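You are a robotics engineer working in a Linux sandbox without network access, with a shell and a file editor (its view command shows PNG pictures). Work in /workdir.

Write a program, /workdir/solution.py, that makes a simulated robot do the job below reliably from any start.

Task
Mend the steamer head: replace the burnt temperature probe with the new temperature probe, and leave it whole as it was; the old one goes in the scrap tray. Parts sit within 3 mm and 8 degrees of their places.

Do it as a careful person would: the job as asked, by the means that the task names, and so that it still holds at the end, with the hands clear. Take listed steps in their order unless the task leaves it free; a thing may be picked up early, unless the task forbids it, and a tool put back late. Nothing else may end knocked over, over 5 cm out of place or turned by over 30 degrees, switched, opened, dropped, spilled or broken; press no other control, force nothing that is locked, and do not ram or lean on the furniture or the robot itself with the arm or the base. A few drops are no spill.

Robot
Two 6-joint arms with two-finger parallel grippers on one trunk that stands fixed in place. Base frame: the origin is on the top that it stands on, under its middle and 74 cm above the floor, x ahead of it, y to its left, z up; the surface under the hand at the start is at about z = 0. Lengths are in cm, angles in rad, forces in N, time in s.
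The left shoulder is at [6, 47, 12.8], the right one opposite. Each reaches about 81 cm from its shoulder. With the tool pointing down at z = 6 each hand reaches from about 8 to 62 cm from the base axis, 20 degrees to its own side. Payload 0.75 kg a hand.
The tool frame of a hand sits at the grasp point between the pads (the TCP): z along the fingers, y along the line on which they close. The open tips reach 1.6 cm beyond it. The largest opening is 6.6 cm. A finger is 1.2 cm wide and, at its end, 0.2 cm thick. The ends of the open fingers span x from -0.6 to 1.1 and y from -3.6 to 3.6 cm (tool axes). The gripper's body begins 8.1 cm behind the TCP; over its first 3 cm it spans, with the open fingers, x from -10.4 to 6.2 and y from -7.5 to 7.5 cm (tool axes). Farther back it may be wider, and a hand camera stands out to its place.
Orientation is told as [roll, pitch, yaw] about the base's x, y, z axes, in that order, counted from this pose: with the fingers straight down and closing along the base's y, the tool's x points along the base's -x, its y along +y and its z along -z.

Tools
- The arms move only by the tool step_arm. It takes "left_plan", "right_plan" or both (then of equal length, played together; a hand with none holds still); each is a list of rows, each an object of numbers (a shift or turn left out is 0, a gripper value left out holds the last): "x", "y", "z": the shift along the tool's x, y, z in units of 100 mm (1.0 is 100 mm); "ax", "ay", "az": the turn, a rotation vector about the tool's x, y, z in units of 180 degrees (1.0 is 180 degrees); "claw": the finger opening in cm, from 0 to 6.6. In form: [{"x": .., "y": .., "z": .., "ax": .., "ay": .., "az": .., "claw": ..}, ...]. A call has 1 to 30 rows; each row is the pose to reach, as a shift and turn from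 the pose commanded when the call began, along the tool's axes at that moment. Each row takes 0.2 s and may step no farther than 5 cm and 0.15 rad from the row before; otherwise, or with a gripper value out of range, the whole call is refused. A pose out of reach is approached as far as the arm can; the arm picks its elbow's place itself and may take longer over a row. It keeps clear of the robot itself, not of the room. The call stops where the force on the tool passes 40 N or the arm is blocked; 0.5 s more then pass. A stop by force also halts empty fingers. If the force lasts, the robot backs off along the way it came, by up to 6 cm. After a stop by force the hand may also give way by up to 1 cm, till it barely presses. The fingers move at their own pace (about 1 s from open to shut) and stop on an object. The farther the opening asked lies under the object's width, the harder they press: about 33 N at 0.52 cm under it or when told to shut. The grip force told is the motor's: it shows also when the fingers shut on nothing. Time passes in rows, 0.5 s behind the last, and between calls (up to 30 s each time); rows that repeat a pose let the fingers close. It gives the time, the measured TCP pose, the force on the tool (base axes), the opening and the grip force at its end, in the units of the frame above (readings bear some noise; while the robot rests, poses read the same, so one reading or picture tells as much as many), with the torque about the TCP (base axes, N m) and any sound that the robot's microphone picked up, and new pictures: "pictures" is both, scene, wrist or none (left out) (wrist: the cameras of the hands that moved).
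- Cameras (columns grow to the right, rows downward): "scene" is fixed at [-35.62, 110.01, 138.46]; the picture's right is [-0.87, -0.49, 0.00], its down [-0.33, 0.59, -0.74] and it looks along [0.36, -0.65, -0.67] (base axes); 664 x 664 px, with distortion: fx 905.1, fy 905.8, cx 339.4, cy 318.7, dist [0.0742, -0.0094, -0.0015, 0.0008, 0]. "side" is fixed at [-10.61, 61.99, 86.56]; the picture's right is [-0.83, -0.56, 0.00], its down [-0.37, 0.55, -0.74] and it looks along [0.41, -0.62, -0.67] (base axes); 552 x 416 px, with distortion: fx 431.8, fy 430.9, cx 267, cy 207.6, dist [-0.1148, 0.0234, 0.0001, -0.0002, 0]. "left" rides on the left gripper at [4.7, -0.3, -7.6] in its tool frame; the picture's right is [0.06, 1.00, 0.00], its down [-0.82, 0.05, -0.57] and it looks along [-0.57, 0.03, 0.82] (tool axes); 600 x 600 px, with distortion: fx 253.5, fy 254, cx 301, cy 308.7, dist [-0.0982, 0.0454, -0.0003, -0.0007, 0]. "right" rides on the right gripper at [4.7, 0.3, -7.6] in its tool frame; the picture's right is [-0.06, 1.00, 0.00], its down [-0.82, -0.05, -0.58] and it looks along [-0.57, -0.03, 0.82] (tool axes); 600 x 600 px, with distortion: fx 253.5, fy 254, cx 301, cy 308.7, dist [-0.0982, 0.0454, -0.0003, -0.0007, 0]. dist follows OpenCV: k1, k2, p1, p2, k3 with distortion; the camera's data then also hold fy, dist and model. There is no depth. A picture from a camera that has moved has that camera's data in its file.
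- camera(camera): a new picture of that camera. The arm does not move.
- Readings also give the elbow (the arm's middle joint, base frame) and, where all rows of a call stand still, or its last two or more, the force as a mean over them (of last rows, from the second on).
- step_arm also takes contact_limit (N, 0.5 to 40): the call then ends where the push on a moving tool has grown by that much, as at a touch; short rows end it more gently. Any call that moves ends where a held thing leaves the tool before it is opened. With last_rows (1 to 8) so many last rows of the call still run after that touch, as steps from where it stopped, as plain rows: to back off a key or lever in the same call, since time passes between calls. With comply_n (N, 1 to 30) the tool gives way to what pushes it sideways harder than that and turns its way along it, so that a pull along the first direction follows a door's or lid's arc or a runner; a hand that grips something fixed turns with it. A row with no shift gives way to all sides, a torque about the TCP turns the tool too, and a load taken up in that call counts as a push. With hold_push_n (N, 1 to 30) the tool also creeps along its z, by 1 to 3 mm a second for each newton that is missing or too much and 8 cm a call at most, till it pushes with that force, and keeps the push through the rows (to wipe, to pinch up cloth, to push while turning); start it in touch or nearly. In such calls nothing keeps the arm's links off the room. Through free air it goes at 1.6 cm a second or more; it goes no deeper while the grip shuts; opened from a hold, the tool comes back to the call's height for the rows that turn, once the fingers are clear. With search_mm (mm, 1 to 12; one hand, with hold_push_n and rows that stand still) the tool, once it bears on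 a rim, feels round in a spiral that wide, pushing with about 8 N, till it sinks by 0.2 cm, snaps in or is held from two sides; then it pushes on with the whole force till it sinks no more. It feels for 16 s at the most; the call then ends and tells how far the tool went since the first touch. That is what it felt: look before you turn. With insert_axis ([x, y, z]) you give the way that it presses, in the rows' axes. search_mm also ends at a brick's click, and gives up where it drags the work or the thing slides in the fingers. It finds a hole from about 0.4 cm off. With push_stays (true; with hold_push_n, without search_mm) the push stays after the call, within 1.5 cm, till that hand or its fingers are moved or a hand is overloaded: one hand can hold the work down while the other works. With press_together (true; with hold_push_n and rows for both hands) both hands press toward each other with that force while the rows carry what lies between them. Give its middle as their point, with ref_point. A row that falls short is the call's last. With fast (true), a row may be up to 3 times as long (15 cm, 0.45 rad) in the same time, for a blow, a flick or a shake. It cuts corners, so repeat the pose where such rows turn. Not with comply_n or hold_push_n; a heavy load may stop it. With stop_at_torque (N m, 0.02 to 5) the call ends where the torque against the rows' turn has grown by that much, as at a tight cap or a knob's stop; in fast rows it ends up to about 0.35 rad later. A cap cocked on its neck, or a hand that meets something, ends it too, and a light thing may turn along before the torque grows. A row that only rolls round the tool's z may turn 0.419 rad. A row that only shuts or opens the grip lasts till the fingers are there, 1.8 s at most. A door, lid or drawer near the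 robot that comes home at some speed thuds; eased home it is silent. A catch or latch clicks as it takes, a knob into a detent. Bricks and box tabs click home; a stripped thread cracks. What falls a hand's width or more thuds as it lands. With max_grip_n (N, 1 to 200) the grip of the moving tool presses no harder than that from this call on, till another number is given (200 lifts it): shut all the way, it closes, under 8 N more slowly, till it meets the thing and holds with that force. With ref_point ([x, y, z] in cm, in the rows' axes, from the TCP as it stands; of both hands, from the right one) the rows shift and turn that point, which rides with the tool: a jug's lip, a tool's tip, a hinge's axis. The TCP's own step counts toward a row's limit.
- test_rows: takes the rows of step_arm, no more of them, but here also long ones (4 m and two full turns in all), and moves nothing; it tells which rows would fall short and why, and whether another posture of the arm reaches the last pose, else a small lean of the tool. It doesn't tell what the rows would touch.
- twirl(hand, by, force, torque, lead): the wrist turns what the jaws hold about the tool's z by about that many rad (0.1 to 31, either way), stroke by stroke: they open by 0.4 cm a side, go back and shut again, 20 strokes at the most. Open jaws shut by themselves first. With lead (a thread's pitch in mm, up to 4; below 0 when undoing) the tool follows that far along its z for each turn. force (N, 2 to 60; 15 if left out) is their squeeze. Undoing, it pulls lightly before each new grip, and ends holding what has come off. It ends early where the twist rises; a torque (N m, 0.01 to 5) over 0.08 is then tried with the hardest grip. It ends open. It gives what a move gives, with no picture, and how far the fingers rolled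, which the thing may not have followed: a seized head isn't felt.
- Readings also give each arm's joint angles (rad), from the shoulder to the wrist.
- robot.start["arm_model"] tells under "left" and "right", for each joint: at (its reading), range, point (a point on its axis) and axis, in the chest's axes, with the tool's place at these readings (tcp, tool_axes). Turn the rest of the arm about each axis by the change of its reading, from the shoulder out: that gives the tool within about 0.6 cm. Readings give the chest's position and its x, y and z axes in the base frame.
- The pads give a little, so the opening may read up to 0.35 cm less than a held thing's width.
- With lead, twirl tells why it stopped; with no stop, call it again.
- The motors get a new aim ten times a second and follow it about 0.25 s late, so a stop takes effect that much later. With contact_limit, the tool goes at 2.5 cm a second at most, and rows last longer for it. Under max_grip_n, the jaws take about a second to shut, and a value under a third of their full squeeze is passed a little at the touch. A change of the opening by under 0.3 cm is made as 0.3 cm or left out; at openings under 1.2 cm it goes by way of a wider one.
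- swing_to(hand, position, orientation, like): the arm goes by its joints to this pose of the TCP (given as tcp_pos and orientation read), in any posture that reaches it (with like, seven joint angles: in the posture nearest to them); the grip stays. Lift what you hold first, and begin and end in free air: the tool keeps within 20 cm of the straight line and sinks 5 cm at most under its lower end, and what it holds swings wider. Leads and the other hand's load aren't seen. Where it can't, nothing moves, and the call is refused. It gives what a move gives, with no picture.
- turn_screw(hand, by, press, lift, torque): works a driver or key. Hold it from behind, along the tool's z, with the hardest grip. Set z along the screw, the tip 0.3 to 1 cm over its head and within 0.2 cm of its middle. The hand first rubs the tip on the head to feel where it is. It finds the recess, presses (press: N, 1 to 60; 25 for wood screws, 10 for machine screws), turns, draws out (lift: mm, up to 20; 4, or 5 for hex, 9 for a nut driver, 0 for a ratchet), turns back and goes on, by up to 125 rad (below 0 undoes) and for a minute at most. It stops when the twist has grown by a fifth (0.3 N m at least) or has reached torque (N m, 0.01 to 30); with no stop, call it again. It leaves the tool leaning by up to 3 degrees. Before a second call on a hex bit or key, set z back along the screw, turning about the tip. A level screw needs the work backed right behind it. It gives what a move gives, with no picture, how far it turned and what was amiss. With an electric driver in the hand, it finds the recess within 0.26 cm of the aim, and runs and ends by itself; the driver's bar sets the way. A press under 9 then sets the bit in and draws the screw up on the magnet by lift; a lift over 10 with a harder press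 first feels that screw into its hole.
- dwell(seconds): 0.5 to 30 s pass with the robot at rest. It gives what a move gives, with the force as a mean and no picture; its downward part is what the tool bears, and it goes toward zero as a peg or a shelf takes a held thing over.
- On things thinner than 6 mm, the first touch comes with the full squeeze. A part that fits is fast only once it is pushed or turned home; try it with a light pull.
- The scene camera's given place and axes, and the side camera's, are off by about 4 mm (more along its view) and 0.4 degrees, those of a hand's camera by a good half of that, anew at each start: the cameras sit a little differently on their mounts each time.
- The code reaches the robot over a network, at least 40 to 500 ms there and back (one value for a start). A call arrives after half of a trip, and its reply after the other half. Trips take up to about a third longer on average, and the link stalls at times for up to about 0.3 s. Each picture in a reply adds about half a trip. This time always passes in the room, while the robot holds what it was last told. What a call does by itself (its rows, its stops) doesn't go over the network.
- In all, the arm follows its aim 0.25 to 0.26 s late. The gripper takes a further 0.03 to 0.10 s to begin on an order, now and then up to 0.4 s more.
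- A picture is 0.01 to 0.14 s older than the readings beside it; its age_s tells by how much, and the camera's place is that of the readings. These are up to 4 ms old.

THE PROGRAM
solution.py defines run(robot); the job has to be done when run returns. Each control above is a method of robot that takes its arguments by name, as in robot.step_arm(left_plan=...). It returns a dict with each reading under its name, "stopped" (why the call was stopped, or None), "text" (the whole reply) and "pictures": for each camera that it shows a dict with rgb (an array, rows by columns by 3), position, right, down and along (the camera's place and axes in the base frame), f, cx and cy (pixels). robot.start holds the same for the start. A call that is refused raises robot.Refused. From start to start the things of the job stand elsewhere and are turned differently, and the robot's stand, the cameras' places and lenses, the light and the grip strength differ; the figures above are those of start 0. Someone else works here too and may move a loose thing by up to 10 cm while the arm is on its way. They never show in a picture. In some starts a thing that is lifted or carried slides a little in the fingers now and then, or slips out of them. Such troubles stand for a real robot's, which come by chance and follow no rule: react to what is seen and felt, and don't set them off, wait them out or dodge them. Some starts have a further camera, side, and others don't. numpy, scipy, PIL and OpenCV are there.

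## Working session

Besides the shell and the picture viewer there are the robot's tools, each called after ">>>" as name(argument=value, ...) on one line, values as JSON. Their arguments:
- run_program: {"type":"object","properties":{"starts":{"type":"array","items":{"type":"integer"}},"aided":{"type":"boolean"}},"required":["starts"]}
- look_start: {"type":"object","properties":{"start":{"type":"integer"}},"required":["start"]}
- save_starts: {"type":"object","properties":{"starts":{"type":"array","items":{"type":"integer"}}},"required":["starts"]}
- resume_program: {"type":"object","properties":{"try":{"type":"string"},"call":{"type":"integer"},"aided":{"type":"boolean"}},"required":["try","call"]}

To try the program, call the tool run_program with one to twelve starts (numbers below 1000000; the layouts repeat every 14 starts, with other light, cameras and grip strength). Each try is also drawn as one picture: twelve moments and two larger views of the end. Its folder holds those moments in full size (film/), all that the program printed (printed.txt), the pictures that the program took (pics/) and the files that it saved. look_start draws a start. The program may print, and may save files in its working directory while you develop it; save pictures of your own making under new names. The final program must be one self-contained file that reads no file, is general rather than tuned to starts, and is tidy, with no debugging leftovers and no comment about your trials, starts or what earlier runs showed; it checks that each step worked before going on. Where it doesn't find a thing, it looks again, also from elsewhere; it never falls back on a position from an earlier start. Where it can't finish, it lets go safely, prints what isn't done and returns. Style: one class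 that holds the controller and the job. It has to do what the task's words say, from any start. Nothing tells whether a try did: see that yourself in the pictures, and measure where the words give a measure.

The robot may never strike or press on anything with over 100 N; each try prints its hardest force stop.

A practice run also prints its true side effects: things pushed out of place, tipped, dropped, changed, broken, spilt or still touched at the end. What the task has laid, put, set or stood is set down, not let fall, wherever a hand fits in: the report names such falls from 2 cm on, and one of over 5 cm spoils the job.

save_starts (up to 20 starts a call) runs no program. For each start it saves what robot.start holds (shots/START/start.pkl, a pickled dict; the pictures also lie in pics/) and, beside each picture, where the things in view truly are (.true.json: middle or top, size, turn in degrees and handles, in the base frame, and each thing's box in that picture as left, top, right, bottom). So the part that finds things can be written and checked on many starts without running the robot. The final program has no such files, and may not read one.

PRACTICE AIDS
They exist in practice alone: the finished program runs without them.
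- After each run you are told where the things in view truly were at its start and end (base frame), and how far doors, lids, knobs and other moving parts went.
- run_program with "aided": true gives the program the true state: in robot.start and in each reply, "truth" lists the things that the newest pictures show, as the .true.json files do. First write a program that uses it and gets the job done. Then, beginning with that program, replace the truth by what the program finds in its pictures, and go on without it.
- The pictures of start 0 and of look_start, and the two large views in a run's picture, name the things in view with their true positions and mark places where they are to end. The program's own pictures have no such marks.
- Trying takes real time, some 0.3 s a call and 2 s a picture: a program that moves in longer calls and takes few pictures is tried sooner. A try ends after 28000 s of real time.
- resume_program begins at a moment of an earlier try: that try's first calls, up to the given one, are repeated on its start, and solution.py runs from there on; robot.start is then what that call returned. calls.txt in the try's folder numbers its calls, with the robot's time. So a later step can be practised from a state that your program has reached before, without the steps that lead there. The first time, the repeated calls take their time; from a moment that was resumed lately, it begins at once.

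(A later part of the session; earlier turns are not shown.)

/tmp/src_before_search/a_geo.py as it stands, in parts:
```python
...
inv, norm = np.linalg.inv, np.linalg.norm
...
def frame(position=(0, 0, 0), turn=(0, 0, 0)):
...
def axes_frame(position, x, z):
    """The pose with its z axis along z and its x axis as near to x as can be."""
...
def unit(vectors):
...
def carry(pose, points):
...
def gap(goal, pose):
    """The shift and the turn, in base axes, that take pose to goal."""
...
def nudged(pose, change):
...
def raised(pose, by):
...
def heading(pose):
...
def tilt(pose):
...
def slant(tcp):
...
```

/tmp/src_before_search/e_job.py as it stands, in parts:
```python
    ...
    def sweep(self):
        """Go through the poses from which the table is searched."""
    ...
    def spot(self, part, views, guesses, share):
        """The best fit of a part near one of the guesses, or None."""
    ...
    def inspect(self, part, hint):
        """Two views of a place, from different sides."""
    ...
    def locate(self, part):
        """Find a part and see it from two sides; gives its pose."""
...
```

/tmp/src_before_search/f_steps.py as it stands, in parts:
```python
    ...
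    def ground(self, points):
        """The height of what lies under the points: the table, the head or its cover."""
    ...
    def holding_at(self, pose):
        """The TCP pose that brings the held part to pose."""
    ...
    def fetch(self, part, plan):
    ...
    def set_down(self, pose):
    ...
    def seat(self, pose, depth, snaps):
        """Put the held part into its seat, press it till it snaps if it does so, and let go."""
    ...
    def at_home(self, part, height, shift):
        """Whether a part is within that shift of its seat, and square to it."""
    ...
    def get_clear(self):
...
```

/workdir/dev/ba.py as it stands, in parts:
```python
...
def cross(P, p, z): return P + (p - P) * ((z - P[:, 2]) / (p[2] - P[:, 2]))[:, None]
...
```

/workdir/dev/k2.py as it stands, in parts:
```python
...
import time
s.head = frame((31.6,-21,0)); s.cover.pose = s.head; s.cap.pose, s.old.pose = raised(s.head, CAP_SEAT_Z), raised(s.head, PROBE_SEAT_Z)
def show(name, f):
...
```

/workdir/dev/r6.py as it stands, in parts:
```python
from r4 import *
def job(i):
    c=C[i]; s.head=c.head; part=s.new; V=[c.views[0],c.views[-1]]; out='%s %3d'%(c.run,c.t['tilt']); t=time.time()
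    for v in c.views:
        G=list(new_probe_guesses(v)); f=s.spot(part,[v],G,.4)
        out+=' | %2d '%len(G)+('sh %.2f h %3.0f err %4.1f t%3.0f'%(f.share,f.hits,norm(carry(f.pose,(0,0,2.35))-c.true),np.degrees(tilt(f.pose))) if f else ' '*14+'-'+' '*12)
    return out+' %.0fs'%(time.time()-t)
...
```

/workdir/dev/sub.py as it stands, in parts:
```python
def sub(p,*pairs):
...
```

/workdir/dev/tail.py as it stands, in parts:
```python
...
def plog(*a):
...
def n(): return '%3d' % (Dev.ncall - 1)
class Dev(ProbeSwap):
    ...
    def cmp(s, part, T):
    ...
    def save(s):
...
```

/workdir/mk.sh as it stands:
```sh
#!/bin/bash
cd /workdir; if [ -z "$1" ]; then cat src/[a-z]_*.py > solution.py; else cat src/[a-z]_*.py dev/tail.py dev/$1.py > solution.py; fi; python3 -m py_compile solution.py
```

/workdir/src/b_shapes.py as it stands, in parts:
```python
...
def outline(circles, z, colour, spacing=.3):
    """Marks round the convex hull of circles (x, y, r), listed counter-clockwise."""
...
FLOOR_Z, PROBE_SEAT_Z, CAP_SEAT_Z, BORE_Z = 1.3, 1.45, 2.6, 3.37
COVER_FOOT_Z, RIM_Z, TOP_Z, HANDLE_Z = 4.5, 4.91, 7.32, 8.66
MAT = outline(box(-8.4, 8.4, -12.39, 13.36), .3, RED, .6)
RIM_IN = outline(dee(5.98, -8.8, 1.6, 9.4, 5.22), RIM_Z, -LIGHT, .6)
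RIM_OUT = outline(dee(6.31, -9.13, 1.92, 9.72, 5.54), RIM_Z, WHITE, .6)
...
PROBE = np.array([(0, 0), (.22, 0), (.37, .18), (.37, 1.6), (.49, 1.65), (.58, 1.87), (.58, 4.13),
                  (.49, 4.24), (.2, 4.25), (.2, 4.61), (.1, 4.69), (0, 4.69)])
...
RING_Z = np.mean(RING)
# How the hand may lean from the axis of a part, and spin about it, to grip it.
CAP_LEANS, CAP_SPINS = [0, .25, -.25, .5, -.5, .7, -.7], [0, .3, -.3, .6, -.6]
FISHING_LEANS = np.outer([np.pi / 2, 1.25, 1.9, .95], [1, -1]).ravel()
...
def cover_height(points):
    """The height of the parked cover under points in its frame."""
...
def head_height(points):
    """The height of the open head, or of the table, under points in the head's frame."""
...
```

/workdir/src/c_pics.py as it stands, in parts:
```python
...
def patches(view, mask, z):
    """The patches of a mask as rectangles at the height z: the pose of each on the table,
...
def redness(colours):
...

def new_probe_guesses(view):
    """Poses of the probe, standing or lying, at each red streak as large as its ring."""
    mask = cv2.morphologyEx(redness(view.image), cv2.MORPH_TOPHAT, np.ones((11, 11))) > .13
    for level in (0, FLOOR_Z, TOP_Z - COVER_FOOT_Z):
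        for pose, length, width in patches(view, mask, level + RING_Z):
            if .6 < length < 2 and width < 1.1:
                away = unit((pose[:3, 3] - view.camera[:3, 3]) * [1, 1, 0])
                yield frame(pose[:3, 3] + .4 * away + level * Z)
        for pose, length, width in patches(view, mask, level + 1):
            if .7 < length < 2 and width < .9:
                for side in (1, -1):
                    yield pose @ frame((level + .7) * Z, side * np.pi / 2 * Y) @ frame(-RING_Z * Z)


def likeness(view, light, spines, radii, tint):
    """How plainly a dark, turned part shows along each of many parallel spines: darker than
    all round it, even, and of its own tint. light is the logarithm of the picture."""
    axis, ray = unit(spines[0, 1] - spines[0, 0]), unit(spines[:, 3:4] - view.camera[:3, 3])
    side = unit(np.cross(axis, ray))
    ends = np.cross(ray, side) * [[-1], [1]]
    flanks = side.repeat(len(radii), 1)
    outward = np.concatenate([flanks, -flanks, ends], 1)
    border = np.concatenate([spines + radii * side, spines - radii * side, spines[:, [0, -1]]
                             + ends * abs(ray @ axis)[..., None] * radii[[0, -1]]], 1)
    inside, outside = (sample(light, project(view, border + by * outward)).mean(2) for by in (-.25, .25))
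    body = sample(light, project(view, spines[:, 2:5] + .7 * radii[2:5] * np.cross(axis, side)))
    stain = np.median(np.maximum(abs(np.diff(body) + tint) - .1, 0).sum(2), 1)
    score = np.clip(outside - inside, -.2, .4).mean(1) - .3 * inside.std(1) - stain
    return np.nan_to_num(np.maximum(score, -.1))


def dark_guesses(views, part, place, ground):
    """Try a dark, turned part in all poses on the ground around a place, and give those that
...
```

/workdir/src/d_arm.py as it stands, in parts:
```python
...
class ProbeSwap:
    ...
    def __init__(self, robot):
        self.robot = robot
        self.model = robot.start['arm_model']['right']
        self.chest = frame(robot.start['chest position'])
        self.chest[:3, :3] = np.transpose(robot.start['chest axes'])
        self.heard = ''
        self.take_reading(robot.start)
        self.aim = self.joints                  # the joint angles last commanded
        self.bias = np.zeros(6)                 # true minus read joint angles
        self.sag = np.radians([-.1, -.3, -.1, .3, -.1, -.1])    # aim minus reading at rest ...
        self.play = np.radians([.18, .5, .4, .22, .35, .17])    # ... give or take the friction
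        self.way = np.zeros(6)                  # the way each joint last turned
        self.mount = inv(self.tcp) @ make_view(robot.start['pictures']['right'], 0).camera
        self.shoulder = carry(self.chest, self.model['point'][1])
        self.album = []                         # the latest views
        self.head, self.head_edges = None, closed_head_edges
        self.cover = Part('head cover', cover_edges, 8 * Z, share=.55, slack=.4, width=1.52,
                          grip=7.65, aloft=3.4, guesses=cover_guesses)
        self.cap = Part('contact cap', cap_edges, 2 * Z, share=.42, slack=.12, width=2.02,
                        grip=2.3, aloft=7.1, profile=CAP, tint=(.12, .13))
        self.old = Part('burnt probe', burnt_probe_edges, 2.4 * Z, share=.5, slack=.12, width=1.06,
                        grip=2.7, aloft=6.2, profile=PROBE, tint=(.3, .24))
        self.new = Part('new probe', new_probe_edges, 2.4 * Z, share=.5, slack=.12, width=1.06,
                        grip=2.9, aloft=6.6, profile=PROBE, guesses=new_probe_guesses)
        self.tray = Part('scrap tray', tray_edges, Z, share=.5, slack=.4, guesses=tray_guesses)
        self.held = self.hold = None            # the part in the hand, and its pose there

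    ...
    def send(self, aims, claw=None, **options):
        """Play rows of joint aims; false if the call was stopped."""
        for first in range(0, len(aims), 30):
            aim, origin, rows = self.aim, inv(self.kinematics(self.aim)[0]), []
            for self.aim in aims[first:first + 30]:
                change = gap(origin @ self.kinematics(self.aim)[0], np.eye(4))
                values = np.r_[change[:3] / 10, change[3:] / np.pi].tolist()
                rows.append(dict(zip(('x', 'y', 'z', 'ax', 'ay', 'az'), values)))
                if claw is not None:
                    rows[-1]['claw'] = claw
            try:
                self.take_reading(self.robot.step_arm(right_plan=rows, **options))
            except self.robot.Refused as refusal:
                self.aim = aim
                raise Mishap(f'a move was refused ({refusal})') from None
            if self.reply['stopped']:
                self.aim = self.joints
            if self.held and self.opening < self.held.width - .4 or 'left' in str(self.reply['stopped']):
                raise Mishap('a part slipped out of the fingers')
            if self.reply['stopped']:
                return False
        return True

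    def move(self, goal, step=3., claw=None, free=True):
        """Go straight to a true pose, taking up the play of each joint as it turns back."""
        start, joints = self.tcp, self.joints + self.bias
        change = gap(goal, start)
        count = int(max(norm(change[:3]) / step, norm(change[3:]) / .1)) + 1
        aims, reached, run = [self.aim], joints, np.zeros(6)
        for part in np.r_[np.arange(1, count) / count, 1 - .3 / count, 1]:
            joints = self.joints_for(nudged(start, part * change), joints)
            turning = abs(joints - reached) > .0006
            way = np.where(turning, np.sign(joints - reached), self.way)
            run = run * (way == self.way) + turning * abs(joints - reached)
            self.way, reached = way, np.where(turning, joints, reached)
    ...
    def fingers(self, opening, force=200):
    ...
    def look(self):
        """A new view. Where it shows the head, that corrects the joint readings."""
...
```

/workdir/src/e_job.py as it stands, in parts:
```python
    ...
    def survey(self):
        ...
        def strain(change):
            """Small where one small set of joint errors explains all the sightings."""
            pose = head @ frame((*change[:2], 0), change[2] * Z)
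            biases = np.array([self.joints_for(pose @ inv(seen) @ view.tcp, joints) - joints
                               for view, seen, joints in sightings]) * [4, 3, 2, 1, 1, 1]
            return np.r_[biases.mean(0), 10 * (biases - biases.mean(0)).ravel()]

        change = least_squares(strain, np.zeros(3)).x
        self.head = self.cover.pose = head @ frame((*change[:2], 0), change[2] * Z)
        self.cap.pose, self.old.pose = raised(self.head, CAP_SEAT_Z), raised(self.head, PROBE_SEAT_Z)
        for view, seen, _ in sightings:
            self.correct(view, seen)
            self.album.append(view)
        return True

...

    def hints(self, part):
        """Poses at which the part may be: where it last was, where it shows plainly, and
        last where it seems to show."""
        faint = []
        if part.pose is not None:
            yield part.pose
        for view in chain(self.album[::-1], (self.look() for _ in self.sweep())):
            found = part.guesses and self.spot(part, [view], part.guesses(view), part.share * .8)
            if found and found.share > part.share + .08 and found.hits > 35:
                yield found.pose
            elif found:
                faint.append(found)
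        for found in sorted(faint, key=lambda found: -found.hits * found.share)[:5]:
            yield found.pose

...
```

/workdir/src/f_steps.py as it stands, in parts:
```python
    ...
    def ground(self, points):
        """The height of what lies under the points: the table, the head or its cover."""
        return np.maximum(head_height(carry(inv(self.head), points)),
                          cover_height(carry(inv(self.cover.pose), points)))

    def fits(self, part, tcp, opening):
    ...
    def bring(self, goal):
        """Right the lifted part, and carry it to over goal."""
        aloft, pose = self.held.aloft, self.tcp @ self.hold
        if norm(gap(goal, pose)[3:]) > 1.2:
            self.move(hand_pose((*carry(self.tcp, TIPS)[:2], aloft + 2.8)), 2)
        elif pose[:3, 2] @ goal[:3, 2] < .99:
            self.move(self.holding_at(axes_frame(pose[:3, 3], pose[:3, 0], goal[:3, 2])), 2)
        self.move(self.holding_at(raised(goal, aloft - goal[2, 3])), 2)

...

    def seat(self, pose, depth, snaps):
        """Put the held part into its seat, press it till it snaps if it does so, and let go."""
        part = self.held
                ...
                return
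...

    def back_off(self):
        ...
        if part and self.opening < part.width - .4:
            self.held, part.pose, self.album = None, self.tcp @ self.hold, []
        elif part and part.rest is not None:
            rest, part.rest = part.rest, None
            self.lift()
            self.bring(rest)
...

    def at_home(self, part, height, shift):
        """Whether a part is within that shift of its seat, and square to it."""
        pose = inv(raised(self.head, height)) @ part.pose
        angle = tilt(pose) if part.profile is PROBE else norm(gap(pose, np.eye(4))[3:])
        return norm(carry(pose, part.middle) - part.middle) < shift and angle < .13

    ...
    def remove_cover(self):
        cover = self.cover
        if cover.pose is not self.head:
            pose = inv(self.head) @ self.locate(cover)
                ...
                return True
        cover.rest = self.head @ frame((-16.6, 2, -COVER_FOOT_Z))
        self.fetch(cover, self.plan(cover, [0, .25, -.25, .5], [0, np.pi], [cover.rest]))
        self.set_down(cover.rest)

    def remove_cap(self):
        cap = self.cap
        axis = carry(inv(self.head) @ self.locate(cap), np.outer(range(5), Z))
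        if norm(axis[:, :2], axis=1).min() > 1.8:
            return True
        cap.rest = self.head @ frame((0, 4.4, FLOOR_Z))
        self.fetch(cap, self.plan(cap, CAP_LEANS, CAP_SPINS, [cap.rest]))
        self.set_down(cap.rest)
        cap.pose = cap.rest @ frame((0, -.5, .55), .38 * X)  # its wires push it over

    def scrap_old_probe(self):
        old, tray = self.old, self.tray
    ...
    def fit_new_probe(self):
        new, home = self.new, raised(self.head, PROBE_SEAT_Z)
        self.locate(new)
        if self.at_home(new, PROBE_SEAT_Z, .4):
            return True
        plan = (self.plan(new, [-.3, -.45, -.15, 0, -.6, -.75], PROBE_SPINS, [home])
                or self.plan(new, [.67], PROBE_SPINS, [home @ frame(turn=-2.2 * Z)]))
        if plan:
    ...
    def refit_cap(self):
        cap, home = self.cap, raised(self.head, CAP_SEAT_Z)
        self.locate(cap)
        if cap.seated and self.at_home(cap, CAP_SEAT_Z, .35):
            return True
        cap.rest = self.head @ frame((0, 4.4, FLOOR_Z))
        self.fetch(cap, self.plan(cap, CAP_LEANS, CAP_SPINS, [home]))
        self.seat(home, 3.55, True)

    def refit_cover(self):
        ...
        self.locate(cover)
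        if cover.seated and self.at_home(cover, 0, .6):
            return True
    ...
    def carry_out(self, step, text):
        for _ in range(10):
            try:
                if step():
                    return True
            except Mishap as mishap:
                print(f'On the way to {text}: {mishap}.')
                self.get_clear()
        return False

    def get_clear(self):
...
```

```bash
cd /workdir && python3 - <<'EOF'
import sys; sys.path.insert(0,'dev')
from sub import sub
sub('src/f_steps.py', '''        """The height of what lies under the points: the table, the head or its cover."""
        return np.maximum(head_height(carry(inv(self.head), points)),
                          cover_height(carry(inv(self.cover.pose), points)))
''','''        """The height of what lies under the points: the table, the head, its cover or the tray."""
        things = (head_height, self.head), (cover_height, self.cover.pose), (tray_height, self.tray.pose)
        return np.max([height(carry(inv(pose), points)) for height, pose in things if pose is not None], 0)
''',
"        if norm(gap(goal, pose)[3:]) > 1.2:\n", "        if self.held.profile is PROBE and norm(gap(goal, pose)[3:]) > 1.2:\n",
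"""            self.held, part.pose, self.album = None, self.tcp @ self.hold, []
""", """            self.held, part.pose, self.album = None, self.tcp @ self.hold, []
            if part is not self.cover:
                part.pose = frame((*part.pose[:2, 3], self.ground(part.pose[None, :3, 3])[0]))
""",
'''    def at_home(self, part, height, shift):
        """Whether a part is within that shift of its seat, and square to it."""
        pose = inv(raised(self.head, height)) @ part.pose
''','''    def at_home(self, part, shift):
        """Whether a part is within that shift of its seat, and square to it."""
        pose = inv(part.home) @ part.pose
''',
'''    def seat(self, pose, depth, snaps):''', '''    def seat(self, pose, depth, snaps):''',
'''            return True
        cap.rest = self.head @ frame((0, 4.4, FLOOR_Z))
        self.fetch(cap, self.plan(cap, CAP_LEANS, CAP_SPINS, [cap.rest]))
        self.set_down(cap.rest)
        cap.pose = cap.rest @ frame((0, -.5, .55), .38 * X)  # its wires push it over
''','''            return True
        self.park_cap()

    def park_cap(self):
        """Stand the cap in the shell, between the bore and its terminal."""
        cap = self.cap
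        cap.rest = self.head @ CAP_PARK
        goals = [cap.rest @ frame(1.48 * np.sin(angle) * Z, angle * X) for angle in (0, .2, .4)]
        plan = self.plan(cap, [*CAP_LEANS, 1.1, .9, 1.3], CAP_SPINS, goals)
        self.fetch(cap, plan)
        self.set_down(plan.goal)
        cap.pose = cap.rest @ frame((0, -.5, .55), .38 * X)  # its wires push it over
''',
'''        new, home = self.new, raised(self.head, PROBE_SEAT_Z)
        self.locate(new)
        if self.at_home(new, PROBE_SEAT_Z, .4):
''','''        new = self.new
        self.locate(new)
        if self.at_home(new, .4):
''',
"PROBE_SPINS, [home])\n", "PROBE_SPINS, [new.home])\n", "[home @ frame(turn=-2.2 * Z)]", "[new.home @ frame(turn=-2.2 * Z)]",
'''        cap, home = self.cap, raised(self.head, CAP_SEAT_Z)
        self.locate(cap)
        if cap.seated and self.at_home(cap, CAP_SEAT_Z, .35):
            return True
        cap.rest = self.head @ frame((0, 4.4, FLOOR_Z))
        self.fetch(cap, self.plan(cap, CAP_LEANS, CAP_SPINS, [home]))
        self.seat(home, 3.55, True)
''','''        cap = self.cap
        self.locate(cap)
        if cap.seated and self.at_home(cap, .35):
            return True
        if tilt(cap.pose) > .65:
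            return self.park_cap()
        cap.rest = self.head @ CAP_PARK
        self.fetch(cap, self.plan(cap, CAP_LEANS, CAP_SPINS, [cap.home]))
        self.seat(cap.home, 3.55, True)
''',
"self.at_home(cover, 0, .6)", "self.at_home(cover, .6)",
"""        cover.rest = self.head @ frame((-16.6, 2, -COVER_FOOT_Z))
        self.fetch(cover, self.plan(cover, [0, .25, -.25, .5], [0, np.pi], [cover.rest]))""",
"""        cover.rest = self.head @ COVER_PARK
        self.fetch(cover, self.plan(cover, COVER_LEANS, COVER_SPINS, [cover.rest]))""",
"""        cover.rest = self.head @ frame((-16.6, 2, -COVER_FOOT_Z))
        self.fetch(cover, self.plan(cover, [0, .25, -.25, .5], [0, np.pi], [self.head]))
        self.seat(self.head, .5, True)""",
"""        cover.rest = self.head @ COVER_PARK
        self.fetch(cover, self.plan(cover, COVER_LEANS, COVER_SPINS, [cover.home]))
        self.seat(cover.home, .5, True)""",
"        if cover.pose is not self.head:", "        if cover.pose is not cover.home:",
'''        for _ in range(10):
            try:
                if step():
                    return True
            except Mishap as mishap:
                print(f'On the way to {text}: {mishap}.')
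                self.get_clear()
        return False
''','''        """Repeat a step till it sees its work done, or till one mishap keeps coming back."""
        mishaps = []
        for _ in range(14):
            try:
                if step():
                    return True
            except Mishap as mishap:
                print(f'On the way to {text}: {mishap}.')
                self.get_clear()
                mishaps.append(str(mishap))
                if mishaps.count(str(mishap)) > 3:
                    break
        return False
''')
sub('src/b_shapes.py', "CAP_LEANS, CAP_SPINS =", "COVER_LEANS, COVER_SPINS = [0, .25, -.25, .5], [0, np.pi]\nCAP_LEANS, CAP_SPINS =",
"RIM_IN = outline(", "COVER_PARK, CAP_PARK = frame((-16.6, 2, -COVER_FOOT_Z)), frame((0, 4.4, FLOOR_Z))\nRIM_IN = outline(")
sub('src/e_job.py', '''        self.head = self.cover.pose = head @ frame((*change[:2], 0), change[2] * Z)
        self.cap.pose, self.old.pose = raised(self.head, CAP_SEAT_Z), raised(self.head, PROBE_SEAT_Z)
''','''        self.head = self.cover.pose = self.cover.home = head @ frame((*change[:2], 0), change[2] * Z)
        self.cap.pose = self.cap.home = raised(self.head, CAP_SEAT_Z)
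        self.old.pose = self.old.home = self.new.home = raised(self.head, PROBE_SEAT_Z)
''',
'''    def hints(self, part):
        """Poses at which the part may be: where it last was, where it shows plainly, and
        last where it seems to show."""
        faint = []
        if part.pose is not None:
            yield part.pose
        for view in chain(self.album[::-1], (self.look() for _ in self.sweep())):
            found = part.guesses and self.spot(part, [view], part.guesses(view), part.share * .8)
''','''    def search(self, part):
        """Go over the table; gives views, each time with poses at which the part may show."""
        if part.guesses:
            for view in chain(self.album[::-1], (self.look() for _ in self.sweep())):
                yield [view], part.guesses(view)
            return
        last = part.pose[:3, 3] * [1, 1, 0]
        places = np.array([last, *product((21, 32, 43), range(-45, 10, 12), [0])])
        for place in sorted(places, key=lambda place: norm(place - last)):
            views = self.inspect(part, frame(place))
            if views:
                yield views, dark_guesses(views, part, place, self.ground)

    def hints(self, part):
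        """Poses at which the part may be: where it last was, its seat if that is close by,
        where it shows plainly, and last where it seems to show."""
        faint = []
        if part.pose is not None:
            yield part.pose
            if part.home is not None and norm(gap(part.home, part.pose)[:2]) < 3:
                yield part.home
        for views, guesses in self.search(part):
            found = self.spot(part, views, guesses, part.share * .8)
''')
sub('src/d_arm.py', "share=.5, slack=.12, width=1.06,\n                        grip=2.7", "share=.42, slack=.12, width=1.06,\n                        grip=2.7",
"profile=PROBE, guesses=new_probe_guesses)", "profile=PROBE,\n                        guesses=lambda view: new_probe_guesses(view, self.ground))")
p='/workdir/src/c_pics.py'; s=open(p).read()
a=s.index('def new_probe_guesses'); b=s.index('def likeness')
s=s[:a]+'''def new_probe_guesses(view, ground):
    """Poses of the probe, standing or lying, at each red streak as large as its ring."""
    mask = cv2.morphologyEx(redness(view.image), cv2.MORPH_TOPHAT, np.ones((11, 11))) > .13
    for level, height in product((0, FLOOR_Z, TOP_Z - COVER_FOOT_Z), (RING_Z, 1)):
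        for pose, length, width in patches(view, mask, level + height):
            if not .6 < length < 2 or width > 1.1 or abs(ground(pose[None, :3, 3]) - level) > .8:
                continue
            if height == RING_Z:
                away = unit((pose[:3, 3] - view.camera[:3, 3]) * [1, 1, 0])
                yield frame(pose[:3, 3] + .4 * away + level * Z)
            else:
                for side in (1, -1):
                    yield pose @ frame((level + .7) * Z, side * np.pi / 2 * Y) @ frame(-RING_Z * Z)


'''+s[b:]
open(p,'w').write(s)
sub('dev/r6.py', "new_probe_guesses(v)", "part.guesses(v)", "part=s.new;", "part=s.new; s.cover.pose=c.head@COVER_PARK;")
sub('dev/k2.py', "s.cover.pose = s.head; ", "s.cover.pose = s.head; s.cap.home=raised(s.head,CAP_SEAT_Z); ")
EOF
cd dev; sed -i 's/^from r4 import \*/from k8 import *\nimport k1,time\nfrom multiprocessing import Pool\ns=k1.s/' r6.py; python3 r6.py; cat > k9.py <<'EOF'
from k1 import *
s.head = frame((31.6,-21,0)); s.cover.pose = s.head@COVER_PARK; s.old.pose = raised(s.head, PROBE_SEAT_Z)
rest=s.head@CAP_PARK; goals = [rest @ frame(1.48 * np.sin(angle) * Z, angle * X) for angle in (0, .2, .4)]
for t,z,mids in ((1.71,2.8,((30.3,-17.6),(33,-18),(34.6,-19.8),(31.6,-17.4))),(1.0,3.8,((31.6,-18),(32.3,-18.2)))):
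  for m in mids:
    for a in (-.7,0,.7):
        ax=frame(turn=a*Z)[:3,:3]@(0,-np.sin(t),np.cos(t)); s.cap.pose=axes_frame(np.r_[m,z]-2*ax,np.cross(Z+.3*Y,ax),ax)
        p=s.plan(s.cap,[*CAP_LEANS,1.1,.9,1.3],CAP_SPINS,goals)
        print(t,m,a,'NONE' if not p else 'take %.2f yaw %.2f goal slant %.2f yaw %.2f tilt %.2f op %.1f'%(slant(p.pose@p.grip),heading(p.pose@p.grip),slant(p.goal@p.grip),heading(p.goal@p.grip),tilt(p.goal),p.opening))
EOF
python3 k9.py
```

```text
22   0 |  7               -             |  4               -             2s
38  90 |  5 sh 0.68 h  61 err  0.2 t 93 | 10 sh 0.69 h  61 err  0.3 t 94 |  4 sh 0.77 h  69 err  0.1 t 93 3s
39  90 |  6 sh 0.74 h  68 err  0.4 t 95 |  9 sh 0.73 h  69 err  0.4 t 94 |  3 sh 0.73 h  66 err  0.3 t 92 4s
40  90 |  9 sh 0.69 h  63 err  0.6 t 95 |  6 sh 0.69 h  63 err  0.4 t 93 |  3 sh 0.76 h  70 err  0.3 t 93 4s
41  91 | 10 sh 0.63 h  58 err  0.3 t 94 |  6 sh 0.65 h  58 err  0.3 t 95 |  9 sh 0.77 h  69 err  0.1 t 93 4s
42  90 | 10 sh 0.71 h  66 err  0.6 t 96 | 12 sh 0.76 h  70 err  0.5 t 95 | 15 sh 0.68 h  62 err  0.3 t 94 7s
43  90 |  5               -             | 12 sh 0.81 h  75 err  0.3 t 94 | 15               -             6s
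44  90 |  7 sh 0.61 h  57 err  0.2 t 93 | 11 sh 0.65 h  59 err  0.2 t 93 |  7 sh 0.60 h  56 err  0.1 t 91 5s
45  90 | 12 sh 0.72 h  66 err  0.4 t 95 | 13 sh 0.73 h  66 err  0.3 t 95 |  3 sh 0.83 h  75 err  0.6 t 96 5s
1.71 (30.3, -17.6) -0.7 NONE
1.71 (30.3, -17.6) 0 take 0.61 yaw 1.57 goal slant 0.70 yaw 1.57 tilt 0.40 op 4.0
1.71 (30.3, -17.6) 0.7 take 0.62 yaw 2.26 goal slant 0.72 yaw 1.85 tilt 0.40 op 4.0
1.71 (33, -18) -0.7 take 0.45 yaw 0.84 goal slant 0.90 yaw 1.57 tilt 0.40 op 4.0
1.71 (33, -18) 0 take 0.61 yaw 1.57 goal slant 0.70 yaw 1.57 tilt 0.40 op 4.0
1.71 (33, -18) 0.7 NONE
1.71 (34.6, -19.8) -0.7 take 0.45 yaw 0.84 goal slant 0.90 yaw 1.57 tilt 0.40 op 4.0
1.71 (34.6, -19.8) 0 NONE
1.71 (34.6, -19.8) 0.7 NONE
1.71 (31.6, -17.4) -0.7 NONE
1.71 (31.6, -17.4) 0 take 0.61 yaw 1.57 goal slant 0.70 yaw 1.57 tilt 0.40 op 4.0
1.71 (31.6, -17.4) 0.7 NONE
1.0 (31.6, -18) -0.7 take 0.59 yaw 1.16 goal slant 0.16 yaw 1.85 tilt 0.40 op 4.0
1.0 (31.6, -18) 0 take 0.75 yaw 1.57 goal slant 0.05 yaw 1.57 tilt 0.20 op 4.0
1.0 (31.6, -18) 0.7 take 0.59 yaw 1.99 goal slant 0.16 yaw 1.29 tilt 0.40 op 4.0
1.0 (32.3, -18.2) -0.7 take 0.52 yaw 0.98 goal slant 0.10 yaw 1.57 tilt 0.40 op 4.0
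1.0 (32.3, -18.2) 0 take 0.75 yaw 1.57 goal slant 0.05 yaw 1.57 tilt 0.20 op 4.0
1.0 (32.3, -18.2) 0.7 take 0.47 yaw 1.99 goal slant 0.34 yaw 1.29 tilt 0.40 op 4.0
```

```bash
cd /workdir && cat > dev/x9.py <<'EOF'
class Drop(Dev):
    todo = []
    def bring(s, goal):
        if s.step not in s.todo: return super().bring(goal)
        s.todo.remove(s.step); part = s.held; u = s.rng.uniform(0, 1)
        pose = s.tcp @ s.hold
        if part is s.cap: s.move(s.holding_at(axes_frame(pose[:3, 3], pose[:3, 0], goal[:3, 2])), 2)
        a = s.tcp; g = gap(s.holding_at(raised(goal, part.aloft - goal[2, 3])), a)
        s.move(nudged(a, u * g)); s.held = None; plog(n(), 'DROP', part.name, s.cmp(part, s.tcp @ s.hold)[:30])
        s.move(nudged(a, u * g + 2 * g / norm(g[:3]) * (part is not s.cap)), 1, claw=part.width + .9); s.held = part
        s.fingers(0); plog(n(), 'still held?')
def run(robot):
    s = Drop(robot); s.rng = np.random.default_rng(int(abs(robot.start['right_joint angles'][1] * 1e3 + robot.start['pictures']['right']['f'] * 1e3)))
    s.todo = [k for k in ('remove_cap', 'scrap_old_probe', 'fit_new_probe', 'refit_cap') if s.rng.random() < .6] or ['fit_new_probe']; plog('todo', s.todo)
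    try: s.run()
    except Exception:
        import traceback; plog(traceback.format_exc()[-400:]); print('CRASH')
    finally: plog(n(), 'end t', s.reply['time']); s.save()
EOF
./mk.sh x9
```

```text
(no output)
```

>>> run_program(starts=[38,39,40,41,42,43], aided=true)

```text
start 38: the program ran to its end; ended at 493 s after 240 calls; force stops 0; side effects: none; picture: runs/019_start38/film.png
truly, at the start (base frame, cm): new temperature probe middle [37.4, 0.1, 2.4], turned 154.0 degrees; head cover middle [31.6, -20.7, 6.7], turned -90.0 degrees; head scrap top [23.3, -44.0, 0.4], turned -100.0 degrees; machine base middle [35.1, 45.0, 2.3], turned -90.0 degrees; wiring chart middle [63.5, 45.0, 13.3], turned -90.0 degrees; red lead middle [36.9, 24.5, 0.3]; red plug middle [28.0, 26.6, 0.7], turned 90.0 degrees; red plug middle [28.0, 22.4, 0.7], turned 90.0 degrees; scrap tray middle [23.3, -44.0, 1.1], turned -100.0 degrees; green plug middle [28.0, 18.1, 0.7], turned 90.0 degrees; green lead middle [36.9, 16.0, 0.3]; green plug middle [28.0, 13.9, 0.7], turned 90.0 degrees; steamer head leaflet middle [56.7, -14.5, 13.3], turned -82.0 degrees
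truly, at the end (base frame, cm): new temperature probe middle [31.6, -21.0, 3.8], turned 155.0 degrees; contact cap middle [33.4, -18.7, 2.9], turned 83.0 degrees; head cover middle [15.2, -18.3, 2.2], turned -90.0 degrees; burnt temperature probe middle [23.4, -43.9, 2.8], turned 172.0 degrees; head scrap top [23.4, -44.0, 0.4], turned -100.0 degrees; red probe wire middle [31.0, -17.7, 4.4]; brown probe wire middle [34.3, -16.8, 4.3]; machine base middle [35.1, 45.0, 2.3], turned -90.0 degrees; steamer head leaflet middle [56.7, -14.5, 13.3], turned -82.0 degrees; wiring chart middle [63.5, 45.0, 13.3], turned -90.0 degrees; probe holder middle [22.8, 3.3, 1.2], turned -66.0 degrees; red lead middle [36.9, 24.5, 0.3]; red plug middle [28.0, 26.6, 0.7], turned 90.0 degrees; scrap tray middle [23.4, -44.0, 1.1], turned -100.0 degrees; red plug middle [28.0, 22.4, 0.7], turned 90.0 degrees; green plug middle [28.0, 13.9, 0.7], turned 90.0 degrees
On the way to pull off the contact cap: a part slipped out of the fingers.
On the way to press on the contact cap: a part slipped out of the fingers.
On the way to press on the contact cap: the hand cannot get at the contact cap.
On the way to press on the contact cap: the hand cannot get at the contact cap.
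On the way to press on the contact cap: the hand cannot get at the contact cap.
On the way to press on the contact cap: the hand cannot get at the contact cap.
Not done: press on the contact cap; press on the cover

start 39: the program ran to its end; ended at 646 s after 250 calls; force stops 0; side effects: none; picture: runs/019_start39/film.png
truly, at the start (base frame, cm): new temperature probe middle [27.1, -2.0, 2.4], turned -112.0 degrees; head cover middle [31.6, -20.7, 6.7], turned -90.0 degrees; head scrap top [25.2, -42.8, 0.4], turned -78.0 degrees; machine base middle [35.1, 45.0, 2.3], turned -90.0 degrees; wiring chart middle [63.5, 45.0, 13.3], turned -90.0 degrees; red lead middle [36.9, 24.6, 0.3]; red plug middle [28.0, 26.6, 0.7], turned 90.0 degrees; red plug middle [28.0, 22.4, 0.7], turned 90.0 degrees; scrap tray middle [25.2, -42.8, 1.1], turned -78.0 degrees; green plug middle [28.0, 18.1, 0.7], turned 90.0 degrees; green lead middle [36.9, 16.0, 0.3]; green plug middle [28.0, 13.9, 0.7], turned 90.0 degrees
truly, at the end (base frame, cm): new temperature probe middle [27.1, -2.0, 2.4], turned -112.0 degrees; contact cap middle [31.8, -17.3, 3.8], turned -90.0 degrees; head cover middle [15.3, -18.3, 2.2], turned -90.0 degrees; burnt temperature probe middle [22.6, -43.0, 1.0], turned 16.0 degrees; head scrap top [25.2, -42.8, 0.4], turned -78.0 degrees; probe holder middle [35.0, 1.0, 1.2], turned -124.0 degrees; red probe wire middle [29.6, -15.0, 4.3]; machine base middle [35.1, 45.0, 2.3], turned -90.0 degrees; brown probe wire middle [33.8, -14.9, 4.2]; green plug middle [28.0, 13.9, 0.7], turned 90.0 degrees; green plug middle [28.0, 18.1, 0.7], turned 90.0 degrees; green lead middle [36.9, 16.0, 0.3]; wiring chart middle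 [63.5, 45.0, 13.3], turned -90.0 degrees; red plug middle [28.0, 22.4, 0.7], turned 90.0 degrees; red lead middle [36.9, 24.6, 0.3]; red plug middle [28.0, 26.6, 0.7], turned 90.0 degrees
On the way to put the burnt probe in the scrap tray: a part slipped out of the fingers.
On the way to put the burnt probe in the scrap tray: the burnt probe is not where it was.
On the way to put the burnt probe in the scrap tray: the burnt probe is not where it was.
On the way to put the burnt probe in the scrap tray: the burnt probe is not where it was.
On the way to put the burnt probe in the scrap tray: the burnt probe is not where it was.
Not done: put the burnt probe in the scrap tray; put in the new probe; press on the contact cap; press on the cover

start 40: the program ran to its end; ended at 1487 s after 562 calls; force stops 0; side effects: head probe old was dropped, not set down; picture: runs/019_start40/film.png
truly, at the start (base frame, cm): new temperature probe middle [26.8, 8.5, 2.4], turned -172.0 degrees; head cover middle [31.6, -20.7, 6.7], turned -90.0 degrees; head scrap top [32.9, -46.4, 0.4], turned -50.0 degrees; machine base middle [35.1, 45.0, 2.3], turned -90.0 degrees; wiring chart middle [63.5, 45.0, 13.3], turned -90.0 degrees; red lead middle [36.9, 24.6, 0.3]; red plug middle [28.0, 26.6, 0.7], turned 90.0 degrees; red plug middle [28.0, 22.4, 0.7], turned 90.0 degrees; green plug middle [28.0, 18.1, 0.7], turned 90.0 degrees; green lead middle [36.9, 16.0, 0.3]; scrap tray middle [32.9, -46.4, 1.1], turned -50.0 degrees; green plug middle [28.0, 13.9, 0.7], turned 90.0 degrees
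truly, at the end (base frame, cm): new temperature probe middle [36.3, -48.7, 1.0], turned 121.0 degrees; contact cap middle [31.7, -17.2, 3.7], turned -90.0 degrees; head cover middle [15.2, -18.4, 2.2], turned -90.0 degrees; head scrap top [33.0, -46.3, 0.4], turned -50.0 degrees; machine base middle [35.1, 45.0, 2.3], turned -90.0 degrees; red probe wire middle [29.5, -14.9, 4.2]; brown probe wire middle [33.8, -14.9, 4.2]; wiring chart middle [63.5, 45.0, 13.3], turned -90.0 degrees; red lead middle [36.9, 24.6, 0.3]; red plug middle [28.0, 26.6, 0.7], turned 90.0 degrees; probe holder middle [37.0, -1.9, 1.2], turned -77.0 degrees; red plug middle [28.0, 22.4, 0.7], turned 90.0 degrees; scrap tray middle [33.0, -46.3, 1.1], turned -50.0 degrees; green plug middle [28.0, 18.1, 0.7], turned 90.0 degrees; green lead middle [36.9, 16.0, 0.3]; green plug middle [28.0, 13.9, 0.7], turned 90.0 degrees
On the way to put the burnt probe in the scrap tray: a part slipped out of the fingers.
On the way to put the burnt probe in the scrap tray: the burnt probe is not where it was.
On the way to put the burnt probe in the scrap tray: the burnt probe is not where it was.
On the way to put in the new probe: a part slipped out of the fingers.
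On the way to put in the new probe: the hand cannot get at the new probe.
On the way to put in the new probe: the hand cannot get at the new probe.
On the way to put in the new probe: the hand cannot get at the new probe.
On the way to put in the new probe: the hand cannot get at the new probe.
Not done: put in the new probe; press on the contact cap; press on the cover

start 41: the program ran to its end; ended at 442 s after 203 calls; force stops 0; side effects: none; picture: runs/019_start41/film.png
truly, at the start (base frame, cm): new temperature probe middle [35.2, 2.3, 2.4], turned 27.0 degrees; head cover middle [31.6, -20.7, 6.7], turned -90.0 degrees; head scrap top [22.4, -42.5, 0.4], turned -70.0 degrees; machine base middle [35.1, 45.0, 2.3], turned -90.0 degrees; scrap tray middle [22.4, -42.5, 1.1], turned -70.0 degrees; wiring chart middle [63.5, 45.0, 13.3], turned -90.0 degrees; red lead middle [36.9, 24.6, 0.3]; red plug middle [28.0, 26.6, 0.7], turned 90.0 degrees; red plug middle [28.0, 22.4, 0.7], turned 90.0 degrees; steamer head leaflet middle [56.4, -14.8, 13.3], turned -92.0 degrees; green plug middle [28.0, 18.1, 0.7], turned 90.0 degrees; green lead middle [36.9, 16.0, 0.3]
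truly, at the end (base frame, cm): new temperature probe middle [33.8, -23.7, 1.9], turned 145.0 degrees; contact cap middle [31.8, -17.3, 3.8], turned -90.0 degrees; head cover middle [15.3, -18.6, 2.2], turned -90.0 degrees; burnt temperature probe middle [22.5, -42.2, 2.8], turned -86.0 degrees; head scrap top [22.4, -42.5, 0.4], turned -70.0 degrees; red probe wire middle [29.6, -15.0, 4.4]; brown probe wire middle [33.8, -14.9, 4.2]; machine base middle [35.1, 45.0, 2.3], turned -90.0 degrees; scrap tray middle [22.4, -42.5, 1.1], turned -70.0 degrees; probe holder middle [29.6, 3.5, 1.2], turned -103.0 degrees; wiring chart middle [63.5, 45.0, 13.3], turned -90.0 degrees; red lead middle [36.9, 24.6, 0.3]; red plug middle [28.0, 26.6, 0.7], turned 90.0 degrees; green plug middle [28.0, 13.9, 0.7], turned 90.0 degrees; red plug middle [28.0, 22.4, 0.7], turned 90.0 degrees; steamer head leaflet middle [56.4, -14.8, 13.3], turned -92.0 degrees
On the way to put in the new probe: a part slipped out of the fingers.
On the way to put in the new probe: the hand cannot get at the new probe.
On the way to put in the new probe: the hand cannot get at the new probe.
On the way to put in the new probe: the hand cannot get at the new probe.
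On the way to put in the new probe: the hand cannot get at the new probe.
Not done: put in the new probe; press on the contact cap; press on the cover

start 42: the program ran to its end; ended at 445 s after 233 calls; force stops 0; side effects: none; picture: runs/019_start42/film.png
truly, at the start (base frame, cm): new temperature probe middle [46.0, -1.9, 2.4], turned 42.0 degrees; head cover middle [31.6, -20.7, 6.7], turned -90.0 degrees; head scrap top [21.7, -42.0, 0.4], turned -96.0 degrees; machine base middle [35.1, 45.0, 2.3], turned -90.0 degrees; wiring chart middle [63.5, 45.0, 13.3], turned -90.0 degrees; red lead middle [36.9, 24.6, 0.3]; red plug middle [28.0, 26.6, 0.7], turned 90.0 degrees; red plug middle [28.0, 22.4, 0.7], turned 90.0 degrees; steamer head leaflet middle [54.9, -32.0, 13.3], turned -96.0 degrees; green plug middle [28.0, 18.1, 0.7], turned 90.0 degrees; green lead middle [36.9, 16.0, 0.3]; scrap tray middle [21.7, -42.0, 1.1], turned -96.0 degrees; green plug middle [28.0, 13.9, 0.7], turned 90.0 degrees
truly, at the end (base frame, cm): new temperature probe middle [34.1, -18.4, 1.9], turned 177.0 degrees; contact cap middle [31.8, -17.2, 3.8], turned -91.0 degrees; head cover middle [15.1, -18.5, 2.2], turned -90.0 degrees; burnt temperature probe middle [22.1, -41.8, 2.8], turned -87.0 degrees; head scrap top [22.0, -41.9, 0.4], turned -96.0 degrees; machine base middle [35.1, 45.0, 2.3], turned -90.0 degrees; red probe wire middle [29.6, -14.9, 4.3]; brown probe wire middle [33.9, -14.8, 4.1]; wiring chart middle [63.5, 45.0, 13.3], turned -90.0 degrees; scrap tray middle [22.0, -41.9, 1.1], turned -96.0 degrees; red lead middle [36.9, 24.6, 0.3]; red plug middle [28.0, 26.6, 0.7], turned 90.0 degrees; red plug middle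 [28.0, 22.4, 0.7], turned 90.0 degrees; probe holder middle [38.4, 1.8, 1.2], turned -105.0 degrees; green plug middle [28.0, 18.1, 0.7], turned 90.0 degrees; green lead middle [36.9, 16.0, 0.3]
On the way to pull off the contact cap: a part slipped out of the fingers.
On the way to put in the new probe: a part slipped out of the fingers.
On the way to put in the new probe: the hand cannot get at the new probe.
On the way to put in the new probe: the hand cannot get at the new probe.
On the way to put in the new probe: the hand cannot get at the new probe.
On the way to put in the new probe: the hand cannot get at the new probe.
Not done: put in the new probe; press on the contact cap; press on the cover

start 43: the program ran to its end; ended at 551 s after 250 calls; force stops 0; side effects: none; picture: runs/019_start43/film.png
truly, at the start (base frame, cm): new temperature probe middle [34.8, -3.2, 2.4], turned -6.0 degrees; head cover middle [31.6, -20.7, 6.7], turned -90.0 degrees; head scrap top [28.1, -43.3, 0.4], turned -86.0 degrees; machine base middle [35.1, 45.0, 2.3], turned -90.0 degrees; wiring chart middle [63.5, 45.0, 13.3], turned -90.0 degrees; red lead middle [36.9, 24.6, 0.3]; red plug middle [28.0, 26.6, 0.7], turned 90.0 degrees; red plug middle [28.0, 22.4, 0.7], turned 90.0 degrees; green plug middle [28.0, 18.1, 0.7], turned 90.0 degrees; green lead middle [36.9, 16.0, 0.3]; scrap tray middle [28.1, -43.3, 1.1], turned -86.0 degrees; green plug middle [28.0, 13.9, 0.7], turned 90.0 degrees; steamer head leaflet middle [59.1, -17.9, 13.3], turned -101.0 degrees
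truly, at the end (base frame, cm): new temperature probe middle [31.6, -21.0, 3.8], turned -8.0 degrees; head cover middle [31.6, -20.7, 6.7], turned -90.0 degrees; burnt temperature probe middle [28.3, -43.2, 2.8], turned -84.0 degrees; head scrap top [28.1, -43.3, 0.4], turned -86.0 degrees; machine base middle [35.1, 45.0, 2.3], turned -90.0 degrees; wiring chart middle [63.5, 45.0, 13.3], turned -90.0 degrees; scrap tray middle [28.1, -43.3, 1.1], turned -86.0 degrees; steamer head leaflet middle [59.1, -17.9, 13.3], turned -101.0 degrees; probe holder middle [33.7, 4.0, 1.2], turned -89.0 degrees; red lead middle [36.9, 24.6, 0.3]; red plug middle [28.0, 26.6, 0.7], turned 90.0 degrees; red plug middle [28.0, 22.4, 0.7], turned 90.0 degrees; green plug middle [28.0, 18.1, 0.7], turned 90.0 degrees; green lead middle [36.9, 16.0, 0.3]; green plug middle [28.0, 13.9, 0.7], turned 90.0 degrees
On the way to put the burnt probe in the scrap tray: a part slipped out of the fingers.
The head is mended.
```

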